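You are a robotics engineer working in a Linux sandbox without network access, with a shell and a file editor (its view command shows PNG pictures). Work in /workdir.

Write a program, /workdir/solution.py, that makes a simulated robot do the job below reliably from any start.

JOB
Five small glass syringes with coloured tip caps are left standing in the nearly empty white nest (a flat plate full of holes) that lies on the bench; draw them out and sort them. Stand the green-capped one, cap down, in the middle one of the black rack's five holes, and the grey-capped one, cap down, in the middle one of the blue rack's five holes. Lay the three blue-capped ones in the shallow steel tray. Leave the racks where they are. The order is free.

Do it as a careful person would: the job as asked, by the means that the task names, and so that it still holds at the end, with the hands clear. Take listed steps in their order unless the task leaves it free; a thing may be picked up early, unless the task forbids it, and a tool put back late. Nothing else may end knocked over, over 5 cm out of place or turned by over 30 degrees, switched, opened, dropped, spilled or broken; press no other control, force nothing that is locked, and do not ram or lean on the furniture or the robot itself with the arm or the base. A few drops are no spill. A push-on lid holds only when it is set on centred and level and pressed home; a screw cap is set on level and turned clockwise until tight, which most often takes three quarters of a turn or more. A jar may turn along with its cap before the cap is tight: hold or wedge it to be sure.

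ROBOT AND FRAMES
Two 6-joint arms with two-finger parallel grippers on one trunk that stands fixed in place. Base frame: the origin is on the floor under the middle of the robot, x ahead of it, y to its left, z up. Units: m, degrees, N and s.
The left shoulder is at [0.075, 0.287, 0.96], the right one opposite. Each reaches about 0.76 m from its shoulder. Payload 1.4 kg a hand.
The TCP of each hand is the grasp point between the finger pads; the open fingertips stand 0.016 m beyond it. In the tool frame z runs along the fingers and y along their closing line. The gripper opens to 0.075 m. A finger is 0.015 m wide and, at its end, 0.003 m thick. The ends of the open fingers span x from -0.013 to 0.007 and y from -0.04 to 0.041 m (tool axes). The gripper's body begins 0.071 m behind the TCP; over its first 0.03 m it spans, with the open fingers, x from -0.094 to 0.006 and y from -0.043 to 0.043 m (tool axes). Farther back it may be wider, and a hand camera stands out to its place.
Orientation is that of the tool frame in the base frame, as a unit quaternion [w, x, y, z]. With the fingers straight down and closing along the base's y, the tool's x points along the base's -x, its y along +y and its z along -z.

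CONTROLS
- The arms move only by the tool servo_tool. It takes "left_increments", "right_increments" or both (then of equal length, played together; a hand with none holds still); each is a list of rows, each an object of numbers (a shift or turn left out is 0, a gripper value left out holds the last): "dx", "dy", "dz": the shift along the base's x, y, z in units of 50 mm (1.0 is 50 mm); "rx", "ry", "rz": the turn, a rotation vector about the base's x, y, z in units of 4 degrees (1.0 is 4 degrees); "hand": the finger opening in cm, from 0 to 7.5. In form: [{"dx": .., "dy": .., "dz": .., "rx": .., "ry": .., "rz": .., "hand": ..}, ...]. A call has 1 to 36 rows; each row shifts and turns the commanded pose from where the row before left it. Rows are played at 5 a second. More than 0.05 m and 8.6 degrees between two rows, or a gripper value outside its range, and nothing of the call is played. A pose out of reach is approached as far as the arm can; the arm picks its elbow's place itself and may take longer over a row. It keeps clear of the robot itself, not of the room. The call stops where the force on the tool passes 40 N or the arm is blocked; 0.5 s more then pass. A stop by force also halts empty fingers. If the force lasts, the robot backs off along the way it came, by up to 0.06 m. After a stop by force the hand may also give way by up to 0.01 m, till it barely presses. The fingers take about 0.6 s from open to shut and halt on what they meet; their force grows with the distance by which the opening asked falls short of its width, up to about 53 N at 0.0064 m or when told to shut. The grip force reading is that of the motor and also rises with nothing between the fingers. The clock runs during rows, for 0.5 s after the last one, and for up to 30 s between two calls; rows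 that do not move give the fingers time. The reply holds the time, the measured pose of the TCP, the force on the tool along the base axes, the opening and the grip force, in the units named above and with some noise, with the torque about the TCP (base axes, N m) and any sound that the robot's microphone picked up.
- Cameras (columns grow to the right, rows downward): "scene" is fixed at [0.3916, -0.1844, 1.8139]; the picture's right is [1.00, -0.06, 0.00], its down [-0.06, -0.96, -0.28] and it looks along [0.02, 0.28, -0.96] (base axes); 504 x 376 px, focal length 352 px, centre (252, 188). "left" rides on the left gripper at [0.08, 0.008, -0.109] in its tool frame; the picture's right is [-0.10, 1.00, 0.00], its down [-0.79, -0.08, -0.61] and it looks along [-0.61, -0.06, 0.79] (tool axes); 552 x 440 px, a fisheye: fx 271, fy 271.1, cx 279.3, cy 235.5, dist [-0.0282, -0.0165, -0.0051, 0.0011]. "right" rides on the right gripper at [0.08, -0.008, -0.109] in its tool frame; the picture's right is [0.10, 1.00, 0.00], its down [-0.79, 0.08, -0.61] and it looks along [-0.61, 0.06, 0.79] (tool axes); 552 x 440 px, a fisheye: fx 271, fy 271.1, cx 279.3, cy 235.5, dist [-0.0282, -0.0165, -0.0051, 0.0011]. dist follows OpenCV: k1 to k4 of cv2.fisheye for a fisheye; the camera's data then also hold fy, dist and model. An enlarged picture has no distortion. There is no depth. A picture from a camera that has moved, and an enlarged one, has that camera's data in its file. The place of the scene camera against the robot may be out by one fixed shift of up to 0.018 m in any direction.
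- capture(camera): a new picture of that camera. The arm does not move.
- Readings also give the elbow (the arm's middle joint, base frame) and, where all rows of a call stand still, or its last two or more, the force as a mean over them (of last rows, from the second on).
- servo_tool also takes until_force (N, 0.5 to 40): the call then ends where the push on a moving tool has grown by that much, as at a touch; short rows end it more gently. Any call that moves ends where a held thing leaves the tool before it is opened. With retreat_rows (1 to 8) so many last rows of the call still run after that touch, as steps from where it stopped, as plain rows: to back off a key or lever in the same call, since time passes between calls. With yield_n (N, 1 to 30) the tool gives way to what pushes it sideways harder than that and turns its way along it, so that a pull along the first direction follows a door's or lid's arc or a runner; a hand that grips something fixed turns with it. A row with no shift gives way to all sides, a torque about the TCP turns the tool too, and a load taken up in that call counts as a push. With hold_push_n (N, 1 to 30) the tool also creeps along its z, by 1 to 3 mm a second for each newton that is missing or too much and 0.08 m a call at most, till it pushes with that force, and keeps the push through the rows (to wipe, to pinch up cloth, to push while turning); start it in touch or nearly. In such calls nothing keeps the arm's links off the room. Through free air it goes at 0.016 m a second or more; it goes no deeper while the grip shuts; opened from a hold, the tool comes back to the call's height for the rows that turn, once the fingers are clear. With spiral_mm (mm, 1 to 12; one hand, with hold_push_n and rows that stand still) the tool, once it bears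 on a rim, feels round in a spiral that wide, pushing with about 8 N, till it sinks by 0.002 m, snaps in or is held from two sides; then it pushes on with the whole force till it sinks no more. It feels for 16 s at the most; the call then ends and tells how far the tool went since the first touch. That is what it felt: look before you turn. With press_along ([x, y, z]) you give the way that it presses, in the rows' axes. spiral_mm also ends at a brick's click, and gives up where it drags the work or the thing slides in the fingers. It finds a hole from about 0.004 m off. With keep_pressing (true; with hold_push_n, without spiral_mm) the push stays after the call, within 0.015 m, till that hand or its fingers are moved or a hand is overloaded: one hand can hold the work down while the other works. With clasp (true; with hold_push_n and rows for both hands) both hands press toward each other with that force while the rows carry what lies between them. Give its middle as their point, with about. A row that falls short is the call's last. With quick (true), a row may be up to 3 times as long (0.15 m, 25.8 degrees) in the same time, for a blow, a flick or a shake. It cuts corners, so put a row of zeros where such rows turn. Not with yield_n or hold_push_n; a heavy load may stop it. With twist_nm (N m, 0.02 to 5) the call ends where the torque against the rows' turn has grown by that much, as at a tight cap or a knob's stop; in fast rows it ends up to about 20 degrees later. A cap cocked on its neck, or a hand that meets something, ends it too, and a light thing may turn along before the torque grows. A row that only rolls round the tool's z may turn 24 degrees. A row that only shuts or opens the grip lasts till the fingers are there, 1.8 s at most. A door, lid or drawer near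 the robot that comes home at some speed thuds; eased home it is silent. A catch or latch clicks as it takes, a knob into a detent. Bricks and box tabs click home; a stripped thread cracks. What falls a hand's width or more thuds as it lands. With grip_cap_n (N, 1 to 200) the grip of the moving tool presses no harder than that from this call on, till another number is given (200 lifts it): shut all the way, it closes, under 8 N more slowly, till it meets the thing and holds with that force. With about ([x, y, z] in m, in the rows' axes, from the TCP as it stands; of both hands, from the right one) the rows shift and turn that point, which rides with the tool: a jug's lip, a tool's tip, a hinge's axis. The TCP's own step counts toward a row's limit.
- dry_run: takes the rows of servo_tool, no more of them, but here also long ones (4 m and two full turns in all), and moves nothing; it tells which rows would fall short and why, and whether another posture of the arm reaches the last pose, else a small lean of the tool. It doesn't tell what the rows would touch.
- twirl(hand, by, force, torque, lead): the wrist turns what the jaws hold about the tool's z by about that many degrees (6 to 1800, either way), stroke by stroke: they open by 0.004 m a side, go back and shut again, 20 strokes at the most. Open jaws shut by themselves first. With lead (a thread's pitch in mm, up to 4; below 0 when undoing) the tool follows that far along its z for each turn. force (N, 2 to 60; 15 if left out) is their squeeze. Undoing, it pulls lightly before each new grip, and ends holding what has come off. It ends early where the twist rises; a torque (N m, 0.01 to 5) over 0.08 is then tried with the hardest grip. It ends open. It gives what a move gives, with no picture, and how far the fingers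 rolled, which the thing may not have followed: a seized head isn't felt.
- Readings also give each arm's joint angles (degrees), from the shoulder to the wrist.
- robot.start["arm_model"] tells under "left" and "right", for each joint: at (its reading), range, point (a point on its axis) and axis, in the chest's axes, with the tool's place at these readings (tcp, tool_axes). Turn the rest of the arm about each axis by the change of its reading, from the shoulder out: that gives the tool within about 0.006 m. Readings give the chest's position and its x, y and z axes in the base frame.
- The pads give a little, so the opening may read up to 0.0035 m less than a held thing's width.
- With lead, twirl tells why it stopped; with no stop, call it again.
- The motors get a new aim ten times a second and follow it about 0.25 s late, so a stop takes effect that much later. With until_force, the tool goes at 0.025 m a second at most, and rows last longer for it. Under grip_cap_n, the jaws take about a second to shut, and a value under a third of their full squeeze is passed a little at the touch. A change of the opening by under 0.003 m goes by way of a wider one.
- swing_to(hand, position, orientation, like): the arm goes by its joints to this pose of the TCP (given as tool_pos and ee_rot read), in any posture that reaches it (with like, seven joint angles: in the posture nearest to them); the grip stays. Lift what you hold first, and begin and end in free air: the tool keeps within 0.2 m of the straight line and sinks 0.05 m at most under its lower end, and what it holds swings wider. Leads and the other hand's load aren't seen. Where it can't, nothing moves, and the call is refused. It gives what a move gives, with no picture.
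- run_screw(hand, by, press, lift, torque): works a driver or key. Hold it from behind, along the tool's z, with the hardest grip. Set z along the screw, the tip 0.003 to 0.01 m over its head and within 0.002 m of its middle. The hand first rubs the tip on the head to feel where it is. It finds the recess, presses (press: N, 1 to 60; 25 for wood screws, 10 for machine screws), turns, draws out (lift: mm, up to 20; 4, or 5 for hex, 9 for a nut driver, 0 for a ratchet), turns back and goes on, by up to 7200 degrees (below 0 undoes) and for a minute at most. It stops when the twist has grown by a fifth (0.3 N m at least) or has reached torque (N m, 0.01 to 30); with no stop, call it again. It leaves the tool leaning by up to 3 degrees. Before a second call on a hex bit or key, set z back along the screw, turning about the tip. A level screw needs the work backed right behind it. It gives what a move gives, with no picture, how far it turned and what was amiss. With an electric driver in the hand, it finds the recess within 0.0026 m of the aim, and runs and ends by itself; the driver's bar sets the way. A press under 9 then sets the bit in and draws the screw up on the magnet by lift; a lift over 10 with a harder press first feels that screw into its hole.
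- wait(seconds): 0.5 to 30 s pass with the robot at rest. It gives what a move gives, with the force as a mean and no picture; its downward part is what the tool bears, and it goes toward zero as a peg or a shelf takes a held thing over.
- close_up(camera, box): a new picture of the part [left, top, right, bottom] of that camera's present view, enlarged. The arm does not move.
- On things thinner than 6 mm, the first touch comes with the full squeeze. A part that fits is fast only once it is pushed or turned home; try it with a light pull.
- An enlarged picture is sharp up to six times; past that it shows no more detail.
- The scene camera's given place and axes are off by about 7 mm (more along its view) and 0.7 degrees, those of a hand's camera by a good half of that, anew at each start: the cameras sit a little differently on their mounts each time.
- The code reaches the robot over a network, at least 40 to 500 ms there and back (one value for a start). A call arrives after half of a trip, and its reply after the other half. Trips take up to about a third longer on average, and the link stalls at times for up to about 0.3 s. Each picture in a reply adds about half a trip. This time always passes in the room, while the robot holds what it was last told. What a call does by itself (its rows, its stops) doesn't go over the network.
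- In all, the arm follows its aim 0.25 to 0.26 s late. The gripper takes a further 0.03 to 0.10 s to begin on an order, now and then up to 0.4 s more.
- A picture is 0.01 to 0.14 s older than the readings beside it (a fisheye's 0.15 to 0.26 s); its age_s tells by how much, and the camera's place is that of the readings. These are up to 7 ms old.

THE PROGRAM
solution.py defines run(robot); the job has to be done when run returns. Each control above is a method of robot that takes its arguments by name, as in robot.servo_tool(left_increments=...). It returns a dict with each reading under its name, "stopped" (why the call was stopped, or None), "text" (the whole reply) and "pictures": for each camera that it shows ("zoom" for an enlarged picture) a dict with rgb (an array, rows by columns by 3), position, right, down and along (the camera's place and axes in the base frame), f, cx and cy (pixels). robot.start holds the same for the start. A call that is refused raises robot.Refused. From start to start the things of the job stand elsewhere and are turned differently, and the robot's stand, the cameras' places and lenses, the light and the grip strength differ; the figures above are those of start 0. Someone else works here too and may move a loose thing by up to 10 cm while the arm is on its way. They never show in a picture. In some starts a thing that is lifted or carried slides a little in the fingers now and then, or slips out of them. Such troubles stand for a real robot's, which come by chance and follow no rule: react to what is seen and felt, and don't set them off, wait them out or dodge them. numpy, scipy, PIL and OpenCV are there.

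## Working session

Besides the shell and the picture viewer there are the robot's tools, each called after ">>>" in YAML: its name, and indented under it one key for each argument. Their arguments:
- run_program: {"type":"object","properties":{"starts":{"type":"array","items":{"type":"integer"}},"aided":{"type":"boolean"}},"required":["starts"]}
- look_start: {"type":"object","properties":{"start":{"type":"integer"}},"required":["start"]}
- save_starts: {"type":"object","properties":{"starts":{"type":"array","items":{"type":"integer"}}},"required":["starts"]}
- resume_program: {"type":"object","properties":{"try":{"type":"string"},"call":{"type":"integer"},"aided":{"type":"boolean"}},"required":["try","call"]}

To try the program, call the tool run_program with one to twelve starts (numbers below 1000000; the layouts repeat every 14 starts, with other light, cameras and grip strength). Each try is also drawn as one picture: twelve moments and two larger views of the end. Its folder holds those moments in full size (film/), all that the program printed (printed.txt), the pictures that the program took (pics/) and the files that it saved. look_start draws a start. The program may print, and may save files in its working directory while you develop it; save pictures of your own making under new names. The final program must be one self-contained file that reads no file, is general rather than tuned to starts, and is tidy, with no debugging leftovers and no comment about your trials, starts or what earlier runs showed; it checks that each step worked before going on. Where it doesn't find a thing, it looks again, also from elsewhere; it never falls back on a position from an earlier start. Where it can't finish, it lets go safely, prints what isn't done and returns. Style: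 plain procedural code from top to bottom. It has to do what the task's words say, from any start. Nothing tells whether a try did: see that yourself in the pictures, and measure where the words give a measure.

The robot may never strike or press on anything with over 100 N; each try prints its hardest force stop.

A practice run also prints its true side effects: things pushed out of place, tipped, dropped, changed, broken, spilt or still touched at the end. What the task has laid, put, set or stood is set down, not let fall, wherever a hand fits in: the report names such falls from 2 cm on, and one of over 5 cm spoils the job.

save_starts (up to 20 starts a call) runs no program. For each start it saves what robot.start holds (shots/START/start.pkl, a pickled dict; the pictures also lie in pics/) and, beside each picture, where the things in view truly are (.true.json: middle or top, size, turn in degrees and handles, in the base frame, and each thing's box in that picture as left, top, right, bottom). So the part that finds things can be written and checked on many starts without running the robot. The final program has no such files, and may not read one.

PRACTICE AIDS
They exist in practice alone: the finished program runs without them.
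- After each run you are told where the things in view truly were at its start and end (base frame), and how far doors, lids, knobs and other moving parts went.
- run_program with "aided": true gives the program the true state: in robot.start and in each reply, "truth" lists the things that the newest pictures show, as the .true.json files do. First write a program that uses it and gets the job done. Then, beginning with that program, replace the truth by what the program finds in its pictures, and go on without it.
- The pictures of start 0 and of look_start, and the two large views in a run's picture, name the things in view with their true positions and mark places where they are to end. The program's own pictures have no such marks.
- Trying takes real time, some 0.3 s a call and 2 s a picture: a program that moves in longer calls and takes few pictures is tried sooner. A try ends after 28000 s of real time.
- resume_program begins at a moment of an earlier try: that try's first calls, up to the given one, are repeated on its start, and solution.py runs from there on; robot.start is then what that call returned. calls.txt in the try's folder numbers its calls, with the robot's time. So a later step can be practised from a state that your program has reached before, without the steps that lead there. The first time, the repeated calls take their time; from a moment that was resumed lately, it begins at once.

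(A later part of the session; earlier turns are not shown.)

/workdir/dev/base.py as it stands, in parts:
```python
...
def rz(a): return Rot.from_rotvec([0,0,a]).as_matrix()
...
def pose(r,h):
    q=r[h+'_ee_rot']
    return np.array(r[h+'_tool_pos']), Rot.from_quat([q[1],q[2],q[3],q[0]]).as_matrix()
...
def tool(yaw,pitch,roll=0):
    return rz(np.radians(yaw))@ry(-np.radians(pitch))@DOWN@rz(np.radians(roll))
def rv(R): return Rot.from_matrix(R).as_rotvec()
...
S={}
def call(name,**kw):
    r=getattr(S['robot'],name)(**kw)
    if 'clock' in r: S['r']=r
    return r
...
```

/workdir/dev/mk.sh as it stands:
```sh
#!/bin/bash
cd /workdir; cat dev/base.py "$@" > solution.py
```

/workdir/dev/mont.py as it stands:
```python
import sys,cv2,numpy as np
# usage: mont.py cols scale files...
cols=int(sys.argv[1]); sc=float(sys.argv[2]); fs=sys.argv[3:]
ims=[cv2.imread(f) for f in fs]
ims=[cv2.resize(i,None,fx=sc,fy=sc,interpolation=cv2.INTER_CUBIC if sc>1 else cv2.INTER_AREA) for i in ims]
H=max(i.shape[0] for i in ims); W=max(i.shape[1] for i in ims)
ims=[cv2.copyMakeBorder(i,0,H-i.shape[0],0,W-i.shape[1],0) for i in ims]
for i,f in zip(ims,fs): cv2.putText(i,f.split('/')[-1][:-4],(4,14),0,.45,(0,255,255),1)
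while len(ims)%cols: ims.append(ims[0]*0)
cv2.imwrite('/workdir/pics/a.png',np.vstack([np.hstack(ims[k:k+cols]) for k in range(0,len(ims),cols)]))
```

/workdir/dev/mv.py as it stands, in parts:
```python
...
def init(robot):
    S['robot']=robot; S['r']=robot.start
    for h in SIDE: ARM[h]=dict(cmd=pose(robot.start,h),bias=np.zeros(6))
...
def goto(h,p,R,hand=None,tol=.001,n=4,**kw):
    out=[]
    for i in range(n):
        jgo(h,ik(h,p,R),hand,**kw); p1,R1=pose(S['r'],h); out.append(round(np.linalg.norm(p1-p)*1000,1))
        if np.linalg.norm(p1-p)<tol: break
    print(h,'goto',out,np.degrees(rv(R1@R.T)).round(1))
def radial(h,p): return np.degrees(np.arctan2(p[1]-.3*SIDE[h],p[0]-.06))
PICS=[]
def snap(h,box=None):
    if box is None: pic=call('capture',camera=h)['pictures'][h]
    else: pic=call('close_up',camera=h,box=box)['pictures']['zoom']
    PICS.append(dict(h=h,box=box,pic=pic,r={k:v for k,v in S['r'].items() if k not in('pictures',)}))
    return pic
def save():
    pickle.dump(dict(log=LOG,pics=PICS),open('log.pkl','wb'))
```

View /workdir/pics/b.png

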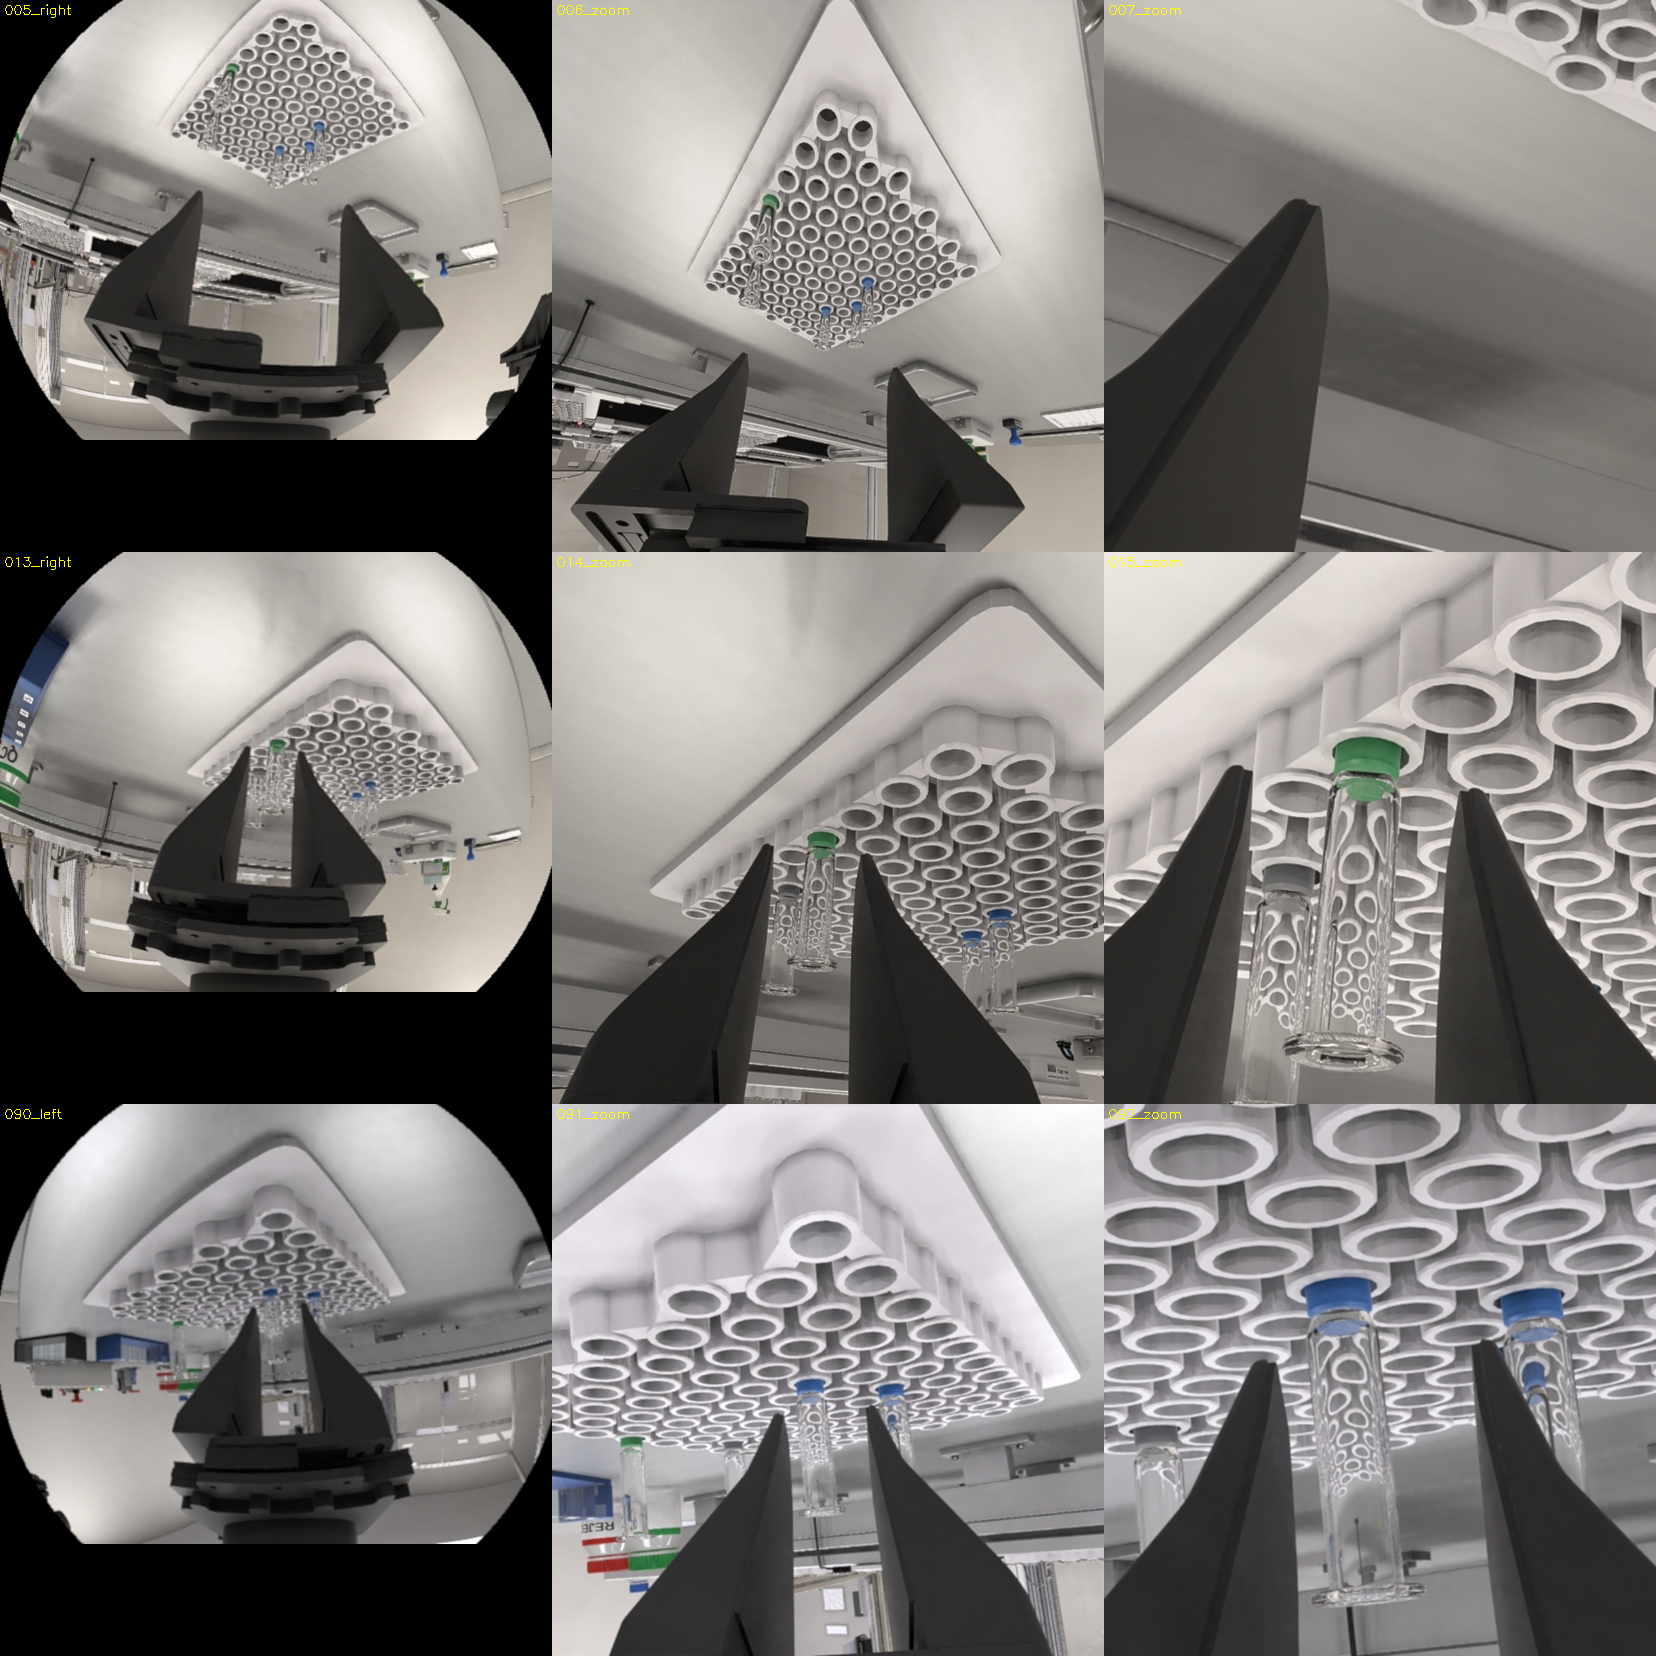

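View /workdir/pics/a.png

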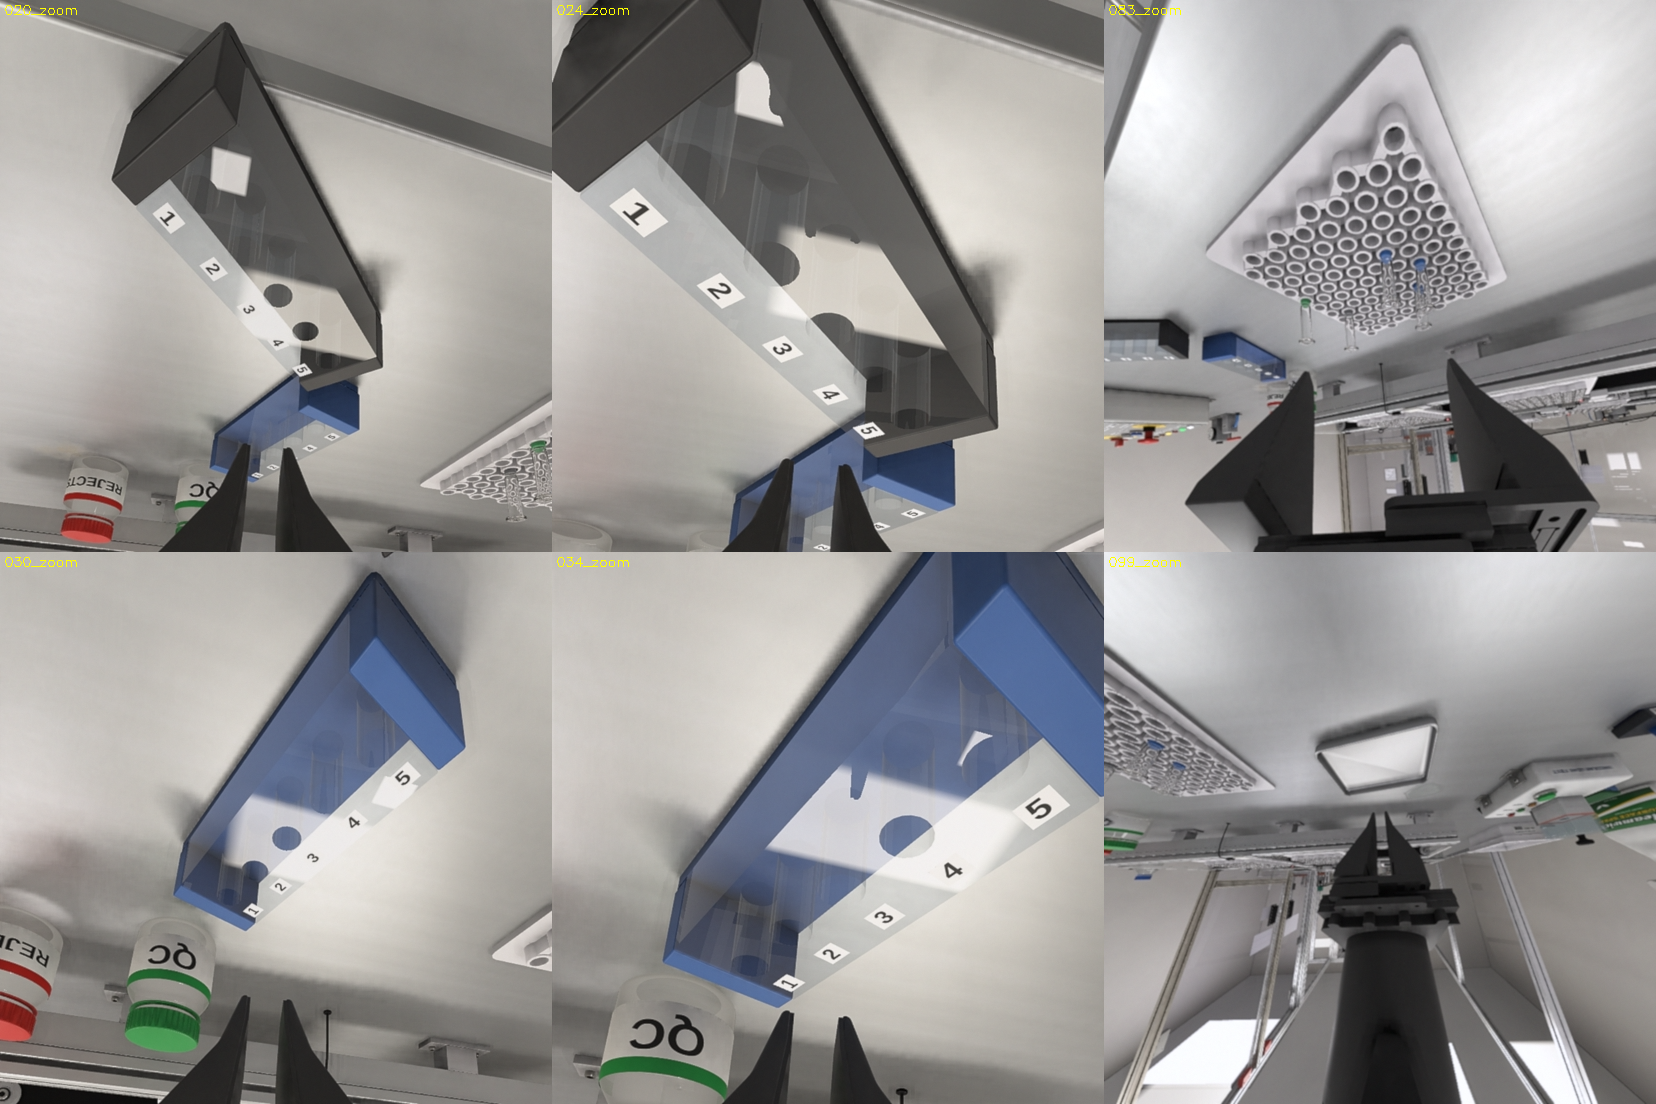

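```bash
cd /workdir
cat > dev/vis.py <<'EOF'
from scipy.optimize import least_squares
from scipy import ndimage
BENCH=.8
RING_Z=BENCH+.017
PITCH=.02
JJ,II=np.divmod(np.arange(100),10)
HOLES=np.stack([(II-4.5)*PITCH+np.where(JJ%2==0,.005,-.005),(JJ-4.5)*PITCH*np.sqrt(.75),np.full(100,RING_Z)],1)
def campose(pic):
    T=np.eye(4); T[:3,:3]=Rot.from_matrix(np.array([pic['right'],pic['down'],pic['along']]).T).as_matrix(); T[:3,3]=pic['position']; return T
def frame(p,R=np.eye(3)):
    T=np.eye(4); T[:3,:3]=R; T[:3,3]=p; return T
inv=np.linalg.inv
def apply(T,P): return np.asarray(P)@T[:3,:3].T+T[:3,3]
def proj(pic,C,P):
    d=(np.asarray(P,float)-C[:3,3])@C[:3,:3]
    if pic.get('model')=='fisheye':
        r=np.hypot(d[...,0],d[...,1])+1e-12; t=np.arctan2(r,d[...,2]); k=pic['dist']
        s=t*(1+k[0]*t**2+k[1]*t**4+k[2]*t**6+k[3]*t**8)/r
    else: s=1/np.maximum(d[...,2],1e-4)
    return np.stack([pic['cx']+pic['f']*s*d[...,0],pic['cy']+pic['f']*s*d[...,1]],-1)-.5
def rays(pic,C,uv):
    m=(np.asarray(uv,float)+.5-[pic['cx'],pic['cy']])/pic['f']
    if pic.get('model')=='fisheye':
        rd=np.linalg.norm(m,axis=-1,keepdims=True)+1e-12; t=rd.copy(); k=pic['dist']
        for _ in range(8): t=rd/(1+k[0]*t**2+k[1]*t**4+k[2]*t**6+k[3]*t**8)
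        m=m*np.tan(t)/rd
    d=np.concatenate([m,np.ones_like(m[...,:1])],-1)@C[:3,:3].T
    return d/np.linalg.norm(d,axis=-1,keepdims=True)
def onplane(pic,C,uv,z):
    d=rays(pic,C,uv); return C[:3,3]+d*((z-C[2,3])/d[...,2:])
def grey(pic): return pic['rgb'].astype(np.float32).mean(2)
def topview(pic,C,img,lo,hi,z,res):
    xs=np.arange(lo[0],hi[0],res); ys=np.arange(lo[1],hi[1],res)
    P=np.stack([*np.meshgrid(xs,ys),np.full((len(ys),len(xs)),z)],-1)
    uv=proj(pic,C,P).astype(np.float32)
    ok=(uv[...,0]>1)&(uv[...,1]>1)&(uv[...,0]<img.shape[1]-2)&(uv[...,1]<img.shape[0]-2)
    return cv2.remap(img,uv[...,0],uv[...,1],cv2.INTER_LINEAR,borderMode=cv2.BORDER_REPLICATE),ok
R_IN,R_OUT=.0061,.0081
def ring_score(top,res,soft):
    g=cv2.GaussianBlur(np.log(top+20),(0,0),.8)
    gx=cv2.Sobel(g,cv2.CV_32F,1,0)/8/res*.001; gy=cv2.Sobel(g,cv2.CV_32F,0,1)/8/res*.001
    m=np.hypot(gx,gy)+.08; gx/=m; gy/=m
    n=int(.011/res); y,x=np.mgrid[-n:n+1,-n:n+1]*res; r=np.hypot(x,y)+1e-9
    w=np.exp(-.5*((r-R_IN)/soft)**2)-np.exp(-.5*((r-R_OUT)/soft)**2); w/=abs(w).sum()
    return cv2.filter2D(gx,-1,w*x/r)+cv2.filter2D(gy,-1,w*y/r)
def ring_peaks(pic,C,lo,hi,res=.0005,soft=.0005,least=.2):
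    top,ok=topview(pic,C,grey(pic),lo,hi,RING_Z,res)
    s=ring_score(top,res,soft); s[~cv2.erode(ok.astype(np.uint8),np.ones((3,3)),iterations=int(.008/res)).astype(bool)]=0
    s[[0,-1]]=0; s[:,[0,-1]]=0
    v,u=np.nonzero((s==ndimage.maximum_filter(s,int(.022/res)))&(s>least))
    du=(s[v,u+1]-s[v,u-1])/(2*(2*s[v,u]-s[v,u+1]-s[v,u-1])+1e-9); dv=(s[v+1,u]-s[v-1,u])/(2*(2*s[v,u]-s[v+1,u]-s[v-1,u])+1e-9)
    return np.stack([lo[0]+(u+du)*res,lo[1]+(v+dv)*res,np.full(len(u),RING_Z)],1),s[v,u],top,s
def nudge(C,x,about):
    D=frame(x[:3]+about,Rot.from_rotvec(x[3:]).as_matrix())@frame(-about); return D@C
def solve_pose(pic,C,P,uv,scale=1.):
    c=P.mean(0)
    f=lambda x:(proj(pic,nudge(C,x,c),P)-uv).ravel()
    x=least_squares(f,np.zeros(6),loss='cauchy',f_scale=scale,x_scale=[.001]*3+[.01]*3).x
    return nudge(C,x,c),np.linalg.norm(f(x).reshape(-1,2),axis=1)
def grow(Q,sc):
    """index ring candidates on a hexagonal lattice"""
    best={}
    A=np.array([[1,0],[.5,np.sqrt(.75)]])*PITCH
    for seed in np.argsort(-sc)[:12]:
        d=Q-Q[seed]; r=np.linalg.norm(d,axis=1); near=np.nonzero((r>.7*PITCH)&(r<1.3*PITCH))[0]
        if len(near)<5: continue
        a=np.angle(np.exp(6j*np.arctan2(d[near,1],d[near,0])).sum())/6
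        L=d@inv(A@rz(a)[:2,:2].T)
        for rad in (1.3,2.2,3.2,4.6,6.2,8.2,12,12):
            K=np.round(L); ok=(np.linalg.norm((L-K)@A,axis=1)<(.3 if rad<2 else .17)*PITCH)&(np.linalg.norm(K@A,axis=1)<rad*PITCH)
            if ok.sum()<5: break
            if rad<3: M=np.linalg.lstsq(np.c_[Q[ok],np.ones(ok.sum())],K[ok],rcond=None)[0]; L=np.c_[Q,np.ones(len(Q))]@M
            else:
                H=cv2.findHomography(Q[ok]*50,K[ok])[0]
                if H is None: break
                L=cv2.perspectiveTransform(Q[None]*50,H)[0]
        if ok.sum()>len(best): best={i:K[i]@A for i in np.nonzero(ok)[0]}
    return np.array(list(best),int),np.array(list(best.values())).reshape(-1,2)
def track_nest(pic,C,rounds=3):
    for k in range(rounds):
        Q,sc,top,s=ring_peaks(pic,C,(-.11,-.095),(.11,.095))
        if len(Q)<8: return None
        d=np.linalg.norm(Q[:,None]-HOLES,axis=2); ok=d.min(1)<(.007 if k==0 else .003)
        if ok.sum()<8: return None
        P=HOLES[d.argmin(1)[ok]]; C,e=solve_pose(pic,C,P,proj(pic,C,Q[ok]))
    return C,P,e,sc[ok]
def find_nest(pic,C,lo,hi):
    Q,sc,top,s=ring_peaks(pic,C,lo,hi,res=.0007,soft=.0008,least=.15)
    idx,L=grow(Q[:,:2],sc)
    if len(idx)<25: return None
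    fits=[]
    for t in range(3):
        M=L@rz(t*np.pi/3)[:2,:2].T; mid=M[np.argmin(np.linalg.norm(M-M.mean(0),axis=1))]
        for hole in HOLES:
            N=M-mid+hole[:2]; ok=np.linalg.norm(N[:,None]-HOLES[:,:2],axis=2).min(1)<.001
            fits.append((ok.sum(),N,ok))
    fits.sort(key=lambda f:-f[0]); n,N,ok=fits[0]
    P=np.c_[N[ok],np.full(n,RING_Z)]; W=Q[idx[ok]]
    a=(P-P.mean(0))[:,:2]@[1,1j]; b=(W-W.mean(0))[:,:2]@[1,1j]; yaw=np.angle((b*a.conj()).sum())
    if abs(yaw)>np.pi/2: yaw-=np.sign(yaw)*np.pi; P[:,:2]*=-1
    T=frame(W.mean(0)-rz(yaw)@P.mean(0),rz(yaw))
    Cn,e=solve_pose(pic,inv(T)@C,P,proj(pic,C,W),3.)
    return Cn,n,fits[1][0],len(idx)
EOF
cat > dev/t1.py <<'EOF'
import time
for f in ('base','vis'): exec(open(f'/workdir/dev/{f}.py').read())
D=pickle.load(open('/workdir/runs/006_start0/log.pkl','rb'))['pics']
N=frame([.55,.05,0])
prev={}
for k,d in enumerate(D):
    pic=d['pic']; C=campose(pic); t=time.time()
    if k in (0,1,17,18):
        r=find_nest(pic,C,(.38,-.12),(.72,.22)); print(k,'find',r and r[1:]); Cn=r[0]
    elif k in (4,5,6,7,8,19,20,21,22,23): Cn=prev[d['h']]@C
    else: continue
    r=track_nest(pic,Cn)
    if r is None: print(k,None); continue
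    Cn,P,e,sc=r; prev[d['h']]=Cn@inv(C); Ct=N@Cn
    print(k,d['box'],len(P),'med e',np.median(e).round(2),'sc',np.median(sc).round(2),'dpos',((Ct-C)[:3,3]*1000).round(1),'drot',np.degrees(rv(Ct[:3,:3]@C[:3,:3].T)).round(2),round(time.time()-t,2))
    if k in(1,5,22):
        Q,sc,top,s=ring_peaks(pic,Cn,(-.11,-.095),(.11,.095))
        cv2.imwrite(f'/workdir/pics/t{k}.png',np.vstack([top,np.clip(s*400,0,255)]))
        if k==1:
            rr=np.arange(.004,.0105,.00025); a=np.linspace(0,6.28,40)
            pts=P[:25,None,None]+rr[None,:,None,None]*np.stack([np.cos(a),np.sin(a),0*a],1)
            uv=proj(pic,Cn,pts); print(np.c_[rr*1000,ndimage.map_coordinates(grey(pic),[uv[...,1],uv[...,0]],order=1).mean((0,2))].T.round(1))
EOF
python3 dev/t1.py; python3 dev/mont.py 3 1 pics/t1.png pics/t5.png pics/t22.png
```

```text
0 find (np.int64(96), np.int64(88), 96)
0 None 93 med e 0.2 sc 0.53 dpos [ 2.5  1.2 -0.8] drot [-2.46  0.4   0.86] 1.05
1 find (np.int64(99), np.int64(90), 100)
1 [120, 20, 440, 340] 97 med e 0.25 sc 0.62 dpos [ 2.2  2.3 -0.3] drot [-2.66  0.29  0.79] 0.73
[[  4.    4.2   4.5   4.8   5.    5.3   5.5   5.8   6.    6.3   6.5   6.8   7.    7.3   7.5   7.8   8.    8.3   8.5   8.8   9.    9.3   9.5   9.8  10.   10.3]
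 [101.  102.7 104.7 107.7 112.8 121.6 135.2 152.6 170.6 185.3 194.5 198.7 199.  195.8 188.7 178.1 165.5 153.2 143.4 136.6 132.5 130.2 129.  128.3 127.7 127.4]]
4 None 70 med e 0.22 sc 0.44 dpos [ 2.7  1.2 -0.5] drot [-2.07  0.68  1.23] 0.46
5 [160, 80, 400, 320] 74 med e 0.34 sc 0.61 dpos [2.2 0.9 0.3] drot [-2.13  0.75  1.13] 0.4
6 None 60 med e 0.21 sc 0.41 dpos [3.  0.  0.2] drot [-1.96  0.64  1.16] 0.42
7 [160, 80, 400, 320] 56 med e 0.27 sc 0.58 dpos [ 2.9 -0.1  0.3] drot [-2.05  0.72  1.04] 0.39
8 [220, 150, 340, 270] 18 med e 0.61 sc 0.45 dpos [ 3.4  0.6 -0.1] drot [-2.02  0.71  0.98] 0.4
17 find (np.int64(86), np.int64(83), 86)
17 None 84 med e 0.25 sc 0.44 dpos [ 2.1 11.8 -0.7] drot [ 3.2   1.29 -3.93] 0.77
18 find (np.int64(90), np.int64(85), 90)
18 [120, 20, 440, 340] 95 med e 0.26 sc 0.54 dpos [ 2.3 11.8 -0.6] drot [ 3.22  1.4  -4.01] 0.69
19 None 76 med e 0.32 sc 0.39 dpos [ 3.4 13.7  0.2] drot [ 3.19  1.33 -3.89] 0.42
20 [160, 80, 400, 320] 83 med e 0.45 sc 0.59 dpos [ 3.8 13.6 -0.2] drot [ 3.23  1.5  -3.88] 0.4
21 None 60 med e 0.31 sc 0.35 dpos [ 4.8 16.1 -0.5] drot [ 3.17  1.51 -3.69] 0.42
22 [160, 80, 400, 320] 75 med e 0.46 sc 0.55 dpos [ 5.  15.9 -0.5] drot [ 3.19  1.62 -3.69] 0.39
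23 [220, 150, 340, 270] 36 med e 0.66 sc 0.48 dpos [ 5.3 15.5 -0.5] drot [ 3.21  1.64 -3.59] 0.38[ WARN:0@2.662] global loadsave.cpp:1063 imwrite_ Unsupported depth image for selected encoder is fallbacked to CV_8U.
```

View /workdir/pics/a.png

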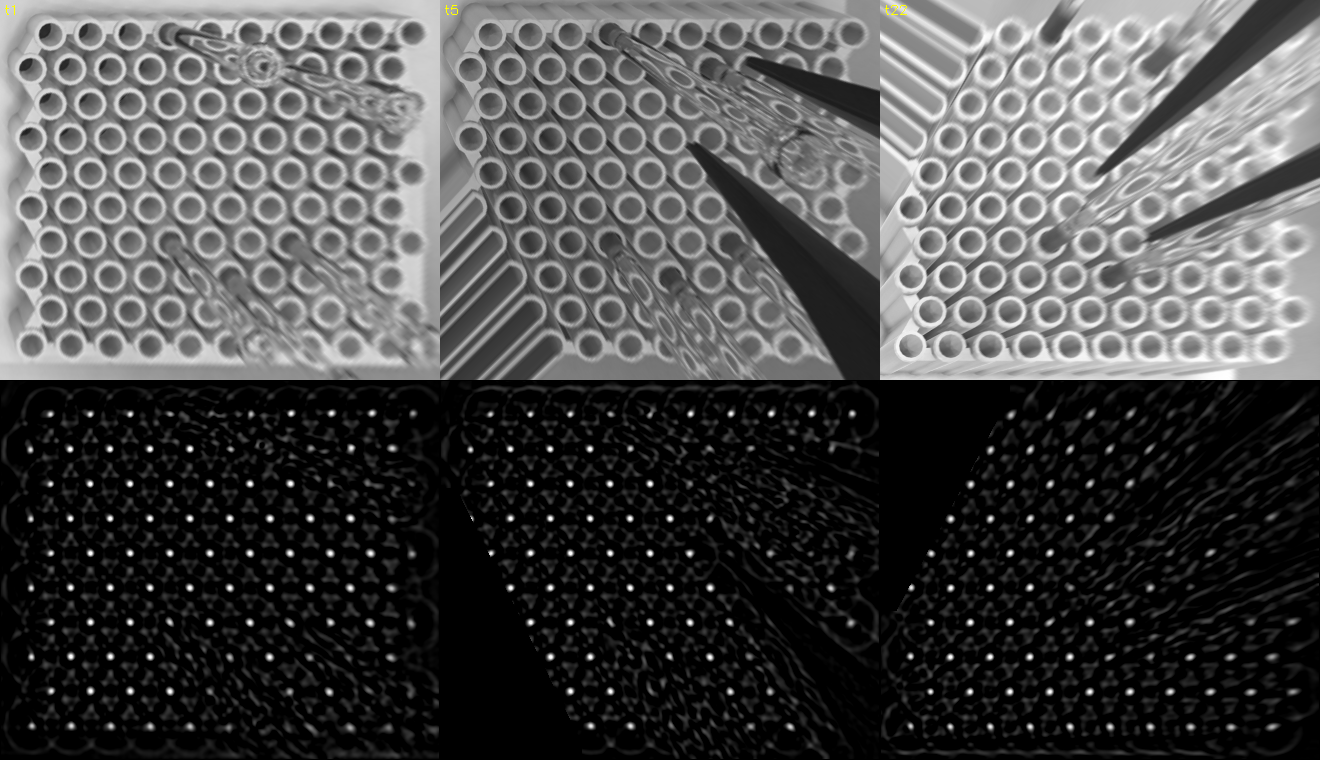

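```bash
cd /workdir; sed -i 's/^R_IN,R_OUT=.*/R_IN,R_OUT=.0058,.008/' dev/vis.py
cat > dev/e4.py <<'EOF'
def run(robot):
    init(robot)
    T={}
    for o in robot.start['truth']: T.setdefault(o['name'],[]).append(o)
    c=lambda n,i=0: np.array(T[n][i]['centre'])
    nest=c('empty syringe nest'); N=frame([*nest[:2],0])
    X={'X':np.eye(4)}
    def at(h,tgt,back,z,al,hand,tol=.003,yaw=None):
        if yaw is None: yaw=radial(h,tgt)
        d=rz(np.radians(yaw))[:,0]
        W=X['X']@frame(np.array([tgt[0],tgt[1],z])-d*back,tool(yaw,al))
        goto(h,W[:3,3],W[:3,:3],hand,tol=tol)
    def look(h,find=False,box=[160,80,400,320]):
        pic=snap(h,None if find else box); C=campose(pic)
        if find: Cn=find_nest(pic,C,nest[:2]-.17,nest[:2]+.17)[0]
        else: Cn=inv(N)@inv(X['X'])@C
        Cn,P,e,sc=track_nest(pic,Cn); X['X']=C@inv(N@Cn); PICS[-1]['Ct']=N@Cn
        print('look',len(P),np.median(e).round(2),'true tcp',(inv(X['X'])@frame(*pose(S['r'],h)))[:3,3])
    def truth(name):
        print([o for o in call('capture',camera='right')['truth'] if o['name']==name])
    goto('left',[.3,.42,1.0],tool(25,10),tol=.02)
    h='right'
    for back,z,al,dy in ((.03,1.0,35,0),(.14,.93,25,-25),(.05,.94,55,20),(.1,.96,35,0)):
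        X['X']=np.eye(4); at(h,nest,back,z,al,7.5,yaw=radial(h,nest)+dy); look(h,True)
    g=c('green capped syringe')
    at(h,g,.04,.88,35,2.6); look(h)
    at(h,g,.03,.852,35,2.6); look(h)
    at(h,g,.003,.85,35,2.6,tol=.001); look(h)
    at(h,g,.003,.85,35,2.6,tol=.001); look(h); snap(h,[220,130,340,250])
    r=call('servo_tool',right_increments=[dict(hand=0)]*3,grip_cap_n=15); print(r['text'])
    look(h); snap(h,[220,130,340,250]); truth('green capped syringe')
    at(h,g,.003,.862,35,None); at(h,g,.003,.88,35,None);  look(h);truth('green capped syringe'); snap(h,[220,130,340,250])
    at(h,g,.03,.93,35,None); look(h);truth('green capped syringe')
    b=c('black sample rack')
    at(h,[.45,-.13,0],0,.93,35,None); snap(h,[220,130,340,250]); snap(h,[230,110,322,202]); truth('green capped syringe')
    for n in ('black sample rack','blue sample rack'):
        at(h,c(n),.0,.97,20,None); snap(h); snap(h,[160,20,400,260])
        at(h,c(n),.03,.92,35,None); snap(h); snap(h,[160,20,400,260]); truth('green capped syringe')
        at(h,c(n),0,.895,35,None); snap(h); snap(h,[180,60,380,260]); truth('green capped syringe')
        at(h,c(n),.02,.94,35,None)
    save()
EOF
sed -i 's/out.append(round(np.linalg.norm(p1-p)\*1000,1))/out.append(round(float(np.linalg.norm(p1-p))*1000,1))/' dev/mv.py
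dev/mk.sh dev/vis.py dev/mv.py dev/e4.py
```

```text
(no output)
```

>>> run_program:
  starts: [0]
  aided: true

```text
start 0: the program crashed; ended at 3 s after 1 calls; force stops 0; side effects: none; picture: runs/007_start0/film.png
truly, at the start (base frame, m): green capped syringe middle [0.525, -0.028, 0.832], turned -90.0 degrees; black sample rack hole 3 top [0.424, -0.262, 0.805], turned 46.0 degrees; grey capped syringe middle [0.575, -0.011, 0.832], turned -90.0 degrees; blue sample rack hole 3 top [0.577, -0.23, 0.805], turned 156.0 degrees; blue capped syringe middle [0.525, 0.076, 0.832], turned -90.0 degrees; steel tray middle [0.625, 0.36, 0.809], turned -82.0 degrees; blue capped syringe middle [0.555, 0.093, 0.832], turned -90.0 degrees; blue capped syringe middle [0.585, 0.076, 0.832], turned -90.0 degrees; black sample rack middle [0.424, -0.262, 0.817], turned 46.0 degrees; blue sample rack middle [0.577, -0.23, 0.817], turned 156.0 degrees; empty syringe nest middle [0.55, 0.05, 0.808], turned -90.0 degrees
truly, at the end (base frame, m): green capped syringe middle [0.525, -0.028, 0.832], turned -90.0 degrees; black sample rack hole 3 top [0.424, -0.262, 0.805], turned 46.0 degrees; grey capped syringe middle [0.575, -0.011, 0.832], turned -90.0 degrees; blue sample rack hole 3 top [0.577, -0.23, 0.805], turned 156.0 degrees; blue capped syringe middle [0.525, 0.076, 0.832], turned -90.0 degrees; steel tray middle [0.625, 0.36, 0.809], turned -82.0 degrees; blue capped syringe middle [0.555, 0.093, 0.832], turned -90.0 degrees; blue capped syringe middle [0.585, 0.076, 0.832], turned -90.0 degrees; black sample rack middle [0.424, -0.262, 0.817], turned 46.0 degrees; blue sample rack middle [0.577, -0.23, 0.817], turned 156.0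 degrees; empty syringe nest middle [0.55, 0.05, 0.808], turned -90.0 degrees; batch record pad middle [0.46, 0.75, 0.804], turned -87.0 degrees
left goto [2.7] [ 0.4  0.1 -0. ]
Traceback (most recent call last):
  File "solution.py", line 245, in run
    X['X']=np.eye(4); at(h,nest,back,z,al,7.5,yaw=radial(h,nest)+dy); look(h,True)
                      ~~^^^^^^^^^^^^^^^^^^^^^^^^^^^^^^^^^^^^^^^^^^^^
  File "solution.py", line 233, in at
    goto(h,W[:3,3],W[:3,:3],hand,tol=tol)
    ~~~~^^^^^^^^^^^^^^^^^^^^^^^^^^^^^^^^^
  File "solution.py", line 210, in goto
    jgo(h,ik(h,p,R),hand,**kw); p1,R1=pose(S['r'],h); out.append(round(float(np.linalg.norm(p1-p))*1000,1))
    ~~~^^^^^^^^^^^^^^^^^^^^^^^
  File "solution.py", line 194, in jgo
    a=ARM[h]; qm=joints(h); qa=ik(h,*a['cmd']); d=qb-qm
                                                  ~~^~~
TypeError: unsupported operand type(s) for -: 'NoneType' and 'float'
```

```bash
cd /workdir; d=$(ls -d runs/* | tail -1); echo $d; head -c 1500 $d/printed.txt; ls $d/pics | grep png | tr '\n' ' '
```

```text
runs/007_start0
left goto [2.7] [ 0.4  0.1 -0. ]
Traceback (most recent call last):
  File "solution.py", line 245, in run
    X['X']=np.eye(4); at(h,nest,back,z,al,7.5,yaw=radial(h,nest)+dy); look(h,True)
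                      ~~^^^^^^^^^^^^^^^^^^^^^^^^^^^^^^^^^^^^^^^^^^^^
  File "solution.py", line 233, in at
    goto(h,W[:3,3],W[:3,:3],hand,tol=tol)
    ~~~~^^^^^^^^^^^^^^^^^^^^^^^^^^^^^^^^^
  File "solution.py", line 210, in goto
    jgo(h,ik(h,p,R),hand,**kw); p1,R1=pose(S['r'],h); out.append(round(float(np.linalg.norm(p1-p))*1000,1))
    ~~~^^^^^^^^^^^^^^^^^^^^^^^
  File "solution.py", line 194, in jgo
    a=ARM[h]; qm=joints(h); qa=ik(h,*a['cmd']); d=qb-qm
                                                  ~~^~~
TypeError: unsupported operand type(s) for -: 'NoneType' and 'float'
000_left.png 000_right.png 000_scene.png 
```

```bash
cd /workdir; sed -i 's/((.03,1.0,35,0),(.14,.93,25,-25),(.05,.94,55,20),(.1,.96,35,0))/((.1,1.0,35,0),(.14,.93,25,-25),(.05,.95,55,20),(.08,.96,35,0))/; s/at(h,c(n),.0,.97,20,None)/at(h,c(n),.03,.96,25,None)/' dev/e4.py; dev/mk.sh dev/vis.py dev/mv.py dev/e4.py
```

```text
(no output)
```

>>> run_program:
  starts: [0]
  aided: true

```text
start 0: the program ran to its end; ended at 52 s after 62 calls; force stops 0; side effects: sample green is still touched; picture: runs/008_start0/film.png
truly, at the start (base frame, m): green capped syringe middle [0.525, -0.028, 0.832], turned -90.0 degrees; black sample rack hole 3 top [0.424, -0.262, 0.805], turned 46.0 degrees; grey capped syringe middle [0.575, -0.011, 0.832], turned -90.0 degrees; blue sample rack hole 3 top [0.577, -0.23, 0.805], turned 156.0 degrees; blue capped syringe middle [0.525, 0.076, 0.832], turned -90.0 degrees; steel tray middle [0.625, 0.36, 0.809], turned -82.0 degrees; blue capped syringe middle [0.555, 0.093, 0.832], turned -90.0 degrees; blue capped syringe middle [0.585, 0.076, 0.832], turned -90.0 degrees; black sample rack middle [0.424, -0.262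, 0.817], turned 46.0 degrees; blue sample rack middle [0.577, -0.23, 0.817], turned 156.0 degrees; empty syringe nest middle [0.55, 0.05, 0.808], turned -90.0 degrees
truly, at the end (base frame, m): green capped syringe middle [0.556, -0.235, 0.916], turned -135.0 degrees; black sample rack hole 3 top [0.424, -0.262, 0.805], turned 46.0 degrees; grey capped syringe middle [0.575, -0.011, 0.832], turned -90.0 degrees; blue sample rack hole 3 top [0.577, -0.23, 0.805], turned 156.0 degrees; blue capped syringe middle [0.525, 0.076, 0.832], turned -90.0 degrees; steel tray middle [0.625, 0.36, 0.809], turned -82.0 degrees; blue capped syringe middle [0.555, 0.093, 0.832], turned -90.0 degrees; blue capped syringe middle [0.585, 0.076, 0.832], turned -90.0 degrees; blue sample rack middle [0.577, -0.23, 0.817], turned 156.0 degrees; black sample rack middle [0.424, -0.262, 0.817], turned 46.0 degrees; green pot lid middle [0.725, -0.28, 0.879], turned -90.0 degrees; quality sample pot middle [0.725, -0.28, 0.841], turned -90.0 degrees; red pot lid middle [0.75, -0.4, 0.879], turned -90.0 degrees; reject pot middle [0.75, -0.4, 0.841], turned -90.0 degrees; empty syringe nest middle [0.55, 0.05, 0.808], turned -90.0 degrees; syringe middle [0.883, -0.245, 0.884], turned -90.0 degrees
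truly, parts that move: row lifter switch turns from -45 (shut) to 45 (open) degrees: 45 at the start, 45 to 45 on the way, 45 at the end
e: [2.17, 0.88, 0.95]
left_wrist_torque: [-0.03, 0.0, 0.03]
left_width: 0.0749
left_finger_force: 0.0
left_joint angles: [-26.8, -0.8, 0.0, 99.6, 71.1, 90.1, -1.7]
left_elbow: [0.0762, 0.3073, 1.2218]
right_tool_pos: [0.5201, -0.0286, 0.8545]
right_ee_rot: [0.303, -0.24, 0.918, 0.088]
right_wrist_force: [0.1, -0.5, 0.2]
right_mean force: [2.54, 1.25, -0.28]
right_wrist_torque: [0.05, -0.07, 0.02]
right_width: 0.0149
right_finger_force: 13.9
right_joint angles: [30.3, 40.0, 0.0, 84.5, 18.8, 89.6, 1.1]
right_elbow: [0.2256, -0.2073, 1.1615]
right joints allow a turn about the tool's z of: [120.0, -120.0]
chest position: [0.0001, -0.0001, 0.96]
chest axes: [[1.0, 0.0, 0.0], [0.0, 1.0, 0.0], [0.0, 0.0, 1.0]]
look 51 0.39 true tcp [ 0.5229 -0.0297  0.8494]
[{'name': 'green capped syringe', 'centre': [0.526, -0.029, 0.832], 'size': [0.017, 0.017, 0.064], 'yaw': -92.0, 'tilt': 4, 'foot_top_z': [0.8, 0.865]}]
right goto [2.0] [ 0.  -0.4  0.2]
right goto [1.3] [-0.   0.1  0. ]
look 66 0.4 true tcp [ 0.5209 -0.0285  0.8795]
[{'name': 'green capped syringe', 'centre': [0.525, -0.028, 0.863], 'size': [0.017, 0.017, 0.064], 'yaw': -92.0, 'tilt': 5, 'foot_top_z': [0.83, 0.896]}]
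right goto [2.6] [ 0.3 -0.4  0. ]
look 80 0.33 true tcp [ 0.4976 -0.0426  0.9333]
[{'name': 'green capped syringe', 'centre': [0.502, -0.042, 0.914], 'size': [0.017, 0.017, 0.064], 'yaw': -92.0, 'tilt': 5, 'foot_top_z': [0.882, 0.947]}]
right goto [2.8] [-0.   0.3  0. ]
[{'name': 'green capped syringe', 'centre': [0.449, -0.128, 0.908], 'size': [0.017, 0.017, 0.064], 'yaw': -99.0, 'tilt': 6, 'foot_top_z': [0.875, 0.941]}]
right goto [0.8] [ 0.  -0.5  0.1]
right goto [0.5] [ 0.1  0.5 -0.1]
[{'name': 'green capped syringe', 'centre': [0.396, -0.263, 0.894], 'size': [0.017, 0.017, 0.064], 'yaw': -117.0, 'tilt': 6, 'foot_top_z': [0.861, 0.927]}]
right goto [2.9] [-0.2  0.1 -0.1]
[{'name': 'green capped syringe', 'centre': [0.424, -0.259, 0.867], 'size': [0.017, 0.017, 0.064], 'yaw': -137.0, 'tilt': 6, 'foot_top_z': [0.834, 0.9]}]
right goto [1.4] [ 0.1 -0.2 -0.2]
right goto [1.7] [0.2 0.2 0. ]
right goto [1.2] [ 0.1  0.3 -0.1]
[{'name': 'green capped syringe', 'centre': [0.545, -0.236, 0.896], 'size': [0.017, 0.017, 0.064], 'yaw': -136.0, 'tilt': 6, 'foot_top_z': [0.863, 0.929]}]
right goto [3.4, 2.2] [0.  0.3 0.1]
[{'name': 'green capped syringe', 'centre': [0.576, -0.232, 0.869], 'size': [0.017, 0.017, 0.064], 'yaw': -135.0, 'tilt': 6, 'foot_top_z': [0.836, 0.902]}]
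right goto [0.8] [-0.  0. -0.]
```

```bash
cd /workdir; d=$(ls -d runs/* | tail -1); echo $d; head -c 2500 $d/printed.txt; ls $d/pics | grep png | tr '\n' ' '
```

```text
runs/008_start0
left goto [2.7] [ 0.4  0.1 -0. ]
right goto [2.6] [-0.2 -0.  -0.1]
look 93 0.18 true tcp [ 0.4686 -0.0077  0.9952]
right goto [1.1] [-0.1  0.   0.1]
look 82 0.19 true tcp [0.4165 0.0229 0.9234]
right goto [1.3] [ 0.1  0.3 -0.2]
look 84 0.3 true tcp [0.5205 0.0129 0.9479]
right goto [2.0] [-0.  -0.2  0.3]
look 93 0.21 true tcp [0.4864 0.0051 0.9584]
right goto [1.5] [-0.1  0.2 -0. ]
look 71 0.31 true tcp [ 0.4888 -0.0441  0.8769]
right goto [4.6, 2.1] [-0.1 -0.   0.3]
look 59 0.3 true tcp [ 0.4996 -0.0434  0.8516]
right goto [2.9, 2.8, 0.8] [ 0.1  0.2 -0.2]
look 49 0.27 true tcp [ 0.5232 -0.0309  0.849 ]
right goto [0.9] [-0.3 -0.  -0. ]
look 50 0.32 true tcp [ 0.523  -0.0297  0.8491]
clock: 27.3
left_tool_pos: [0.2971, 0.4217, 1.0014]
left_ee_rot: [0.084, -0.217, 0.972, 0.022]
left_wrist_force: [1.5, 1.0, 0.9]
left_mean force: [2.17, 0.88, 0.95]
left_wrist_torque: [-0.03, 0.0, 0.03]
left_width: 0.0749
left_finger_force: 0.0
left_joint angles: [-26.8, -0.8, 0.0, 99.6, 71.1, 90.1, -1.7]
left_elbow: [0.0762, 0.3073, 1.2218]
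right_tool_pos: [0.5201, -0.0286, 0.8545]
right_ee_rot: [0.303, -0.24, 0.918, 0.088]
right_wrist_force: [0.1, -0.5, 0.2]
right_mean force: [2.54, 1.25, -0.28]
right_wrist_torque: [0.05, -0.07, 0.02]
right_width: 0.0149
right_finger_force: 13.9
right_joint angles: [30.3, 40.0, 0.0, 84.5, 18.8, 89.6, 1.1]
right_elbow: [0.2256, -0.2073, 1.1615]
right joints allow a turn about the tool's z of: [120.0, -120.0]
chest position: [0.0001, -0.0001, 0.96]
chest axes: [[1.0, 0.0, 0.0], [0.0, 1.0, 0.0], [0.0, 0.0, 1.0]]
look 51 0.39 true tcp [ 0.5229 -0.0297  0.8494]
[{'name': 'green capped syringe', 'centre': [0.526, -0.029, 0.832], 'size': [0.017, 0.017, 0.064], 'yaw': -92.0, 'tilt': 4, 'foot_top_z': [0.8, 0.865]}]
right goto [2.0] [ 0.  -0.4  0.2]
right goto [1.3] [-0.   0.1  0. ]
look 66 0.4 true tcp [ 0.5209 -0.0285  0.8795]
[{'name': 'green capped syringe', 'centre': [0.525, -0.028, 0.863], 'size': [0.017, 0.017, 0.064], 'yaw': -92.0, 'tilt': 5, 'foot_top_z': [0.83, 0.896]}]
right goto [2.6] [ 0.3 -0.4  0. ]
look 80 0.33 true tcp [ 0.4976 -0.0426  0.9333]
[{'name': 'green capped syringe', 'centre': [0.502, -0.042, 0.914], 'size': [0.017, 0.017, 0.064], 'yaw': -92.0, 'tilt': 5, 'foot_top_z': [0.882, 0.947]}]
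right goto [2.8] [-0.   0.3  0. ]
[{'name': 'green capped syringe', 'centre': [0.449, -0.128, 0.908], 'size': [0.017, 0.017, 0.064], 'yaw': -99.0, 'tilt': 6, 'foot_top_z': [0.875, 0.941]}]
right goto [0.8] [ 0.  -0.5  0.1]
right goto [0.5] [ 0000_left.png 000_right.png 000_scene.png 003_right.png 006_right.png 009_right.png 011_right.png 014_zoom.png 017_zoom.png 022_zoom.png 024_zoom.png 025_zoom.png 028_zoom.png 029_zoom.png 030_right.png 033_zoom.png 034_right.png 035_zoom.png 038_zoom.png 039_right.png 041_zoom.png 042_zoom.png 043_right.png 045_right.png 046_zoom.png 049_right.png 050_zoom.png 051_right.png 053_right.png 054_zoom.png 055_right.png 059_right.png 060_zoom.png 062_right.png 063_zoom.png 064_right.png 068_right.png 069_zoom.png 070_right.png 
```

```bash
cd /workdir/runs/008_start0/pics; python3 /workdir/dev/mont.py 3 1 025_zoom.png 029_zoom.png 042_zoom.png 046_zoom.png 054_zoom.png 069_zoom.png
```

```text
(no output)
```

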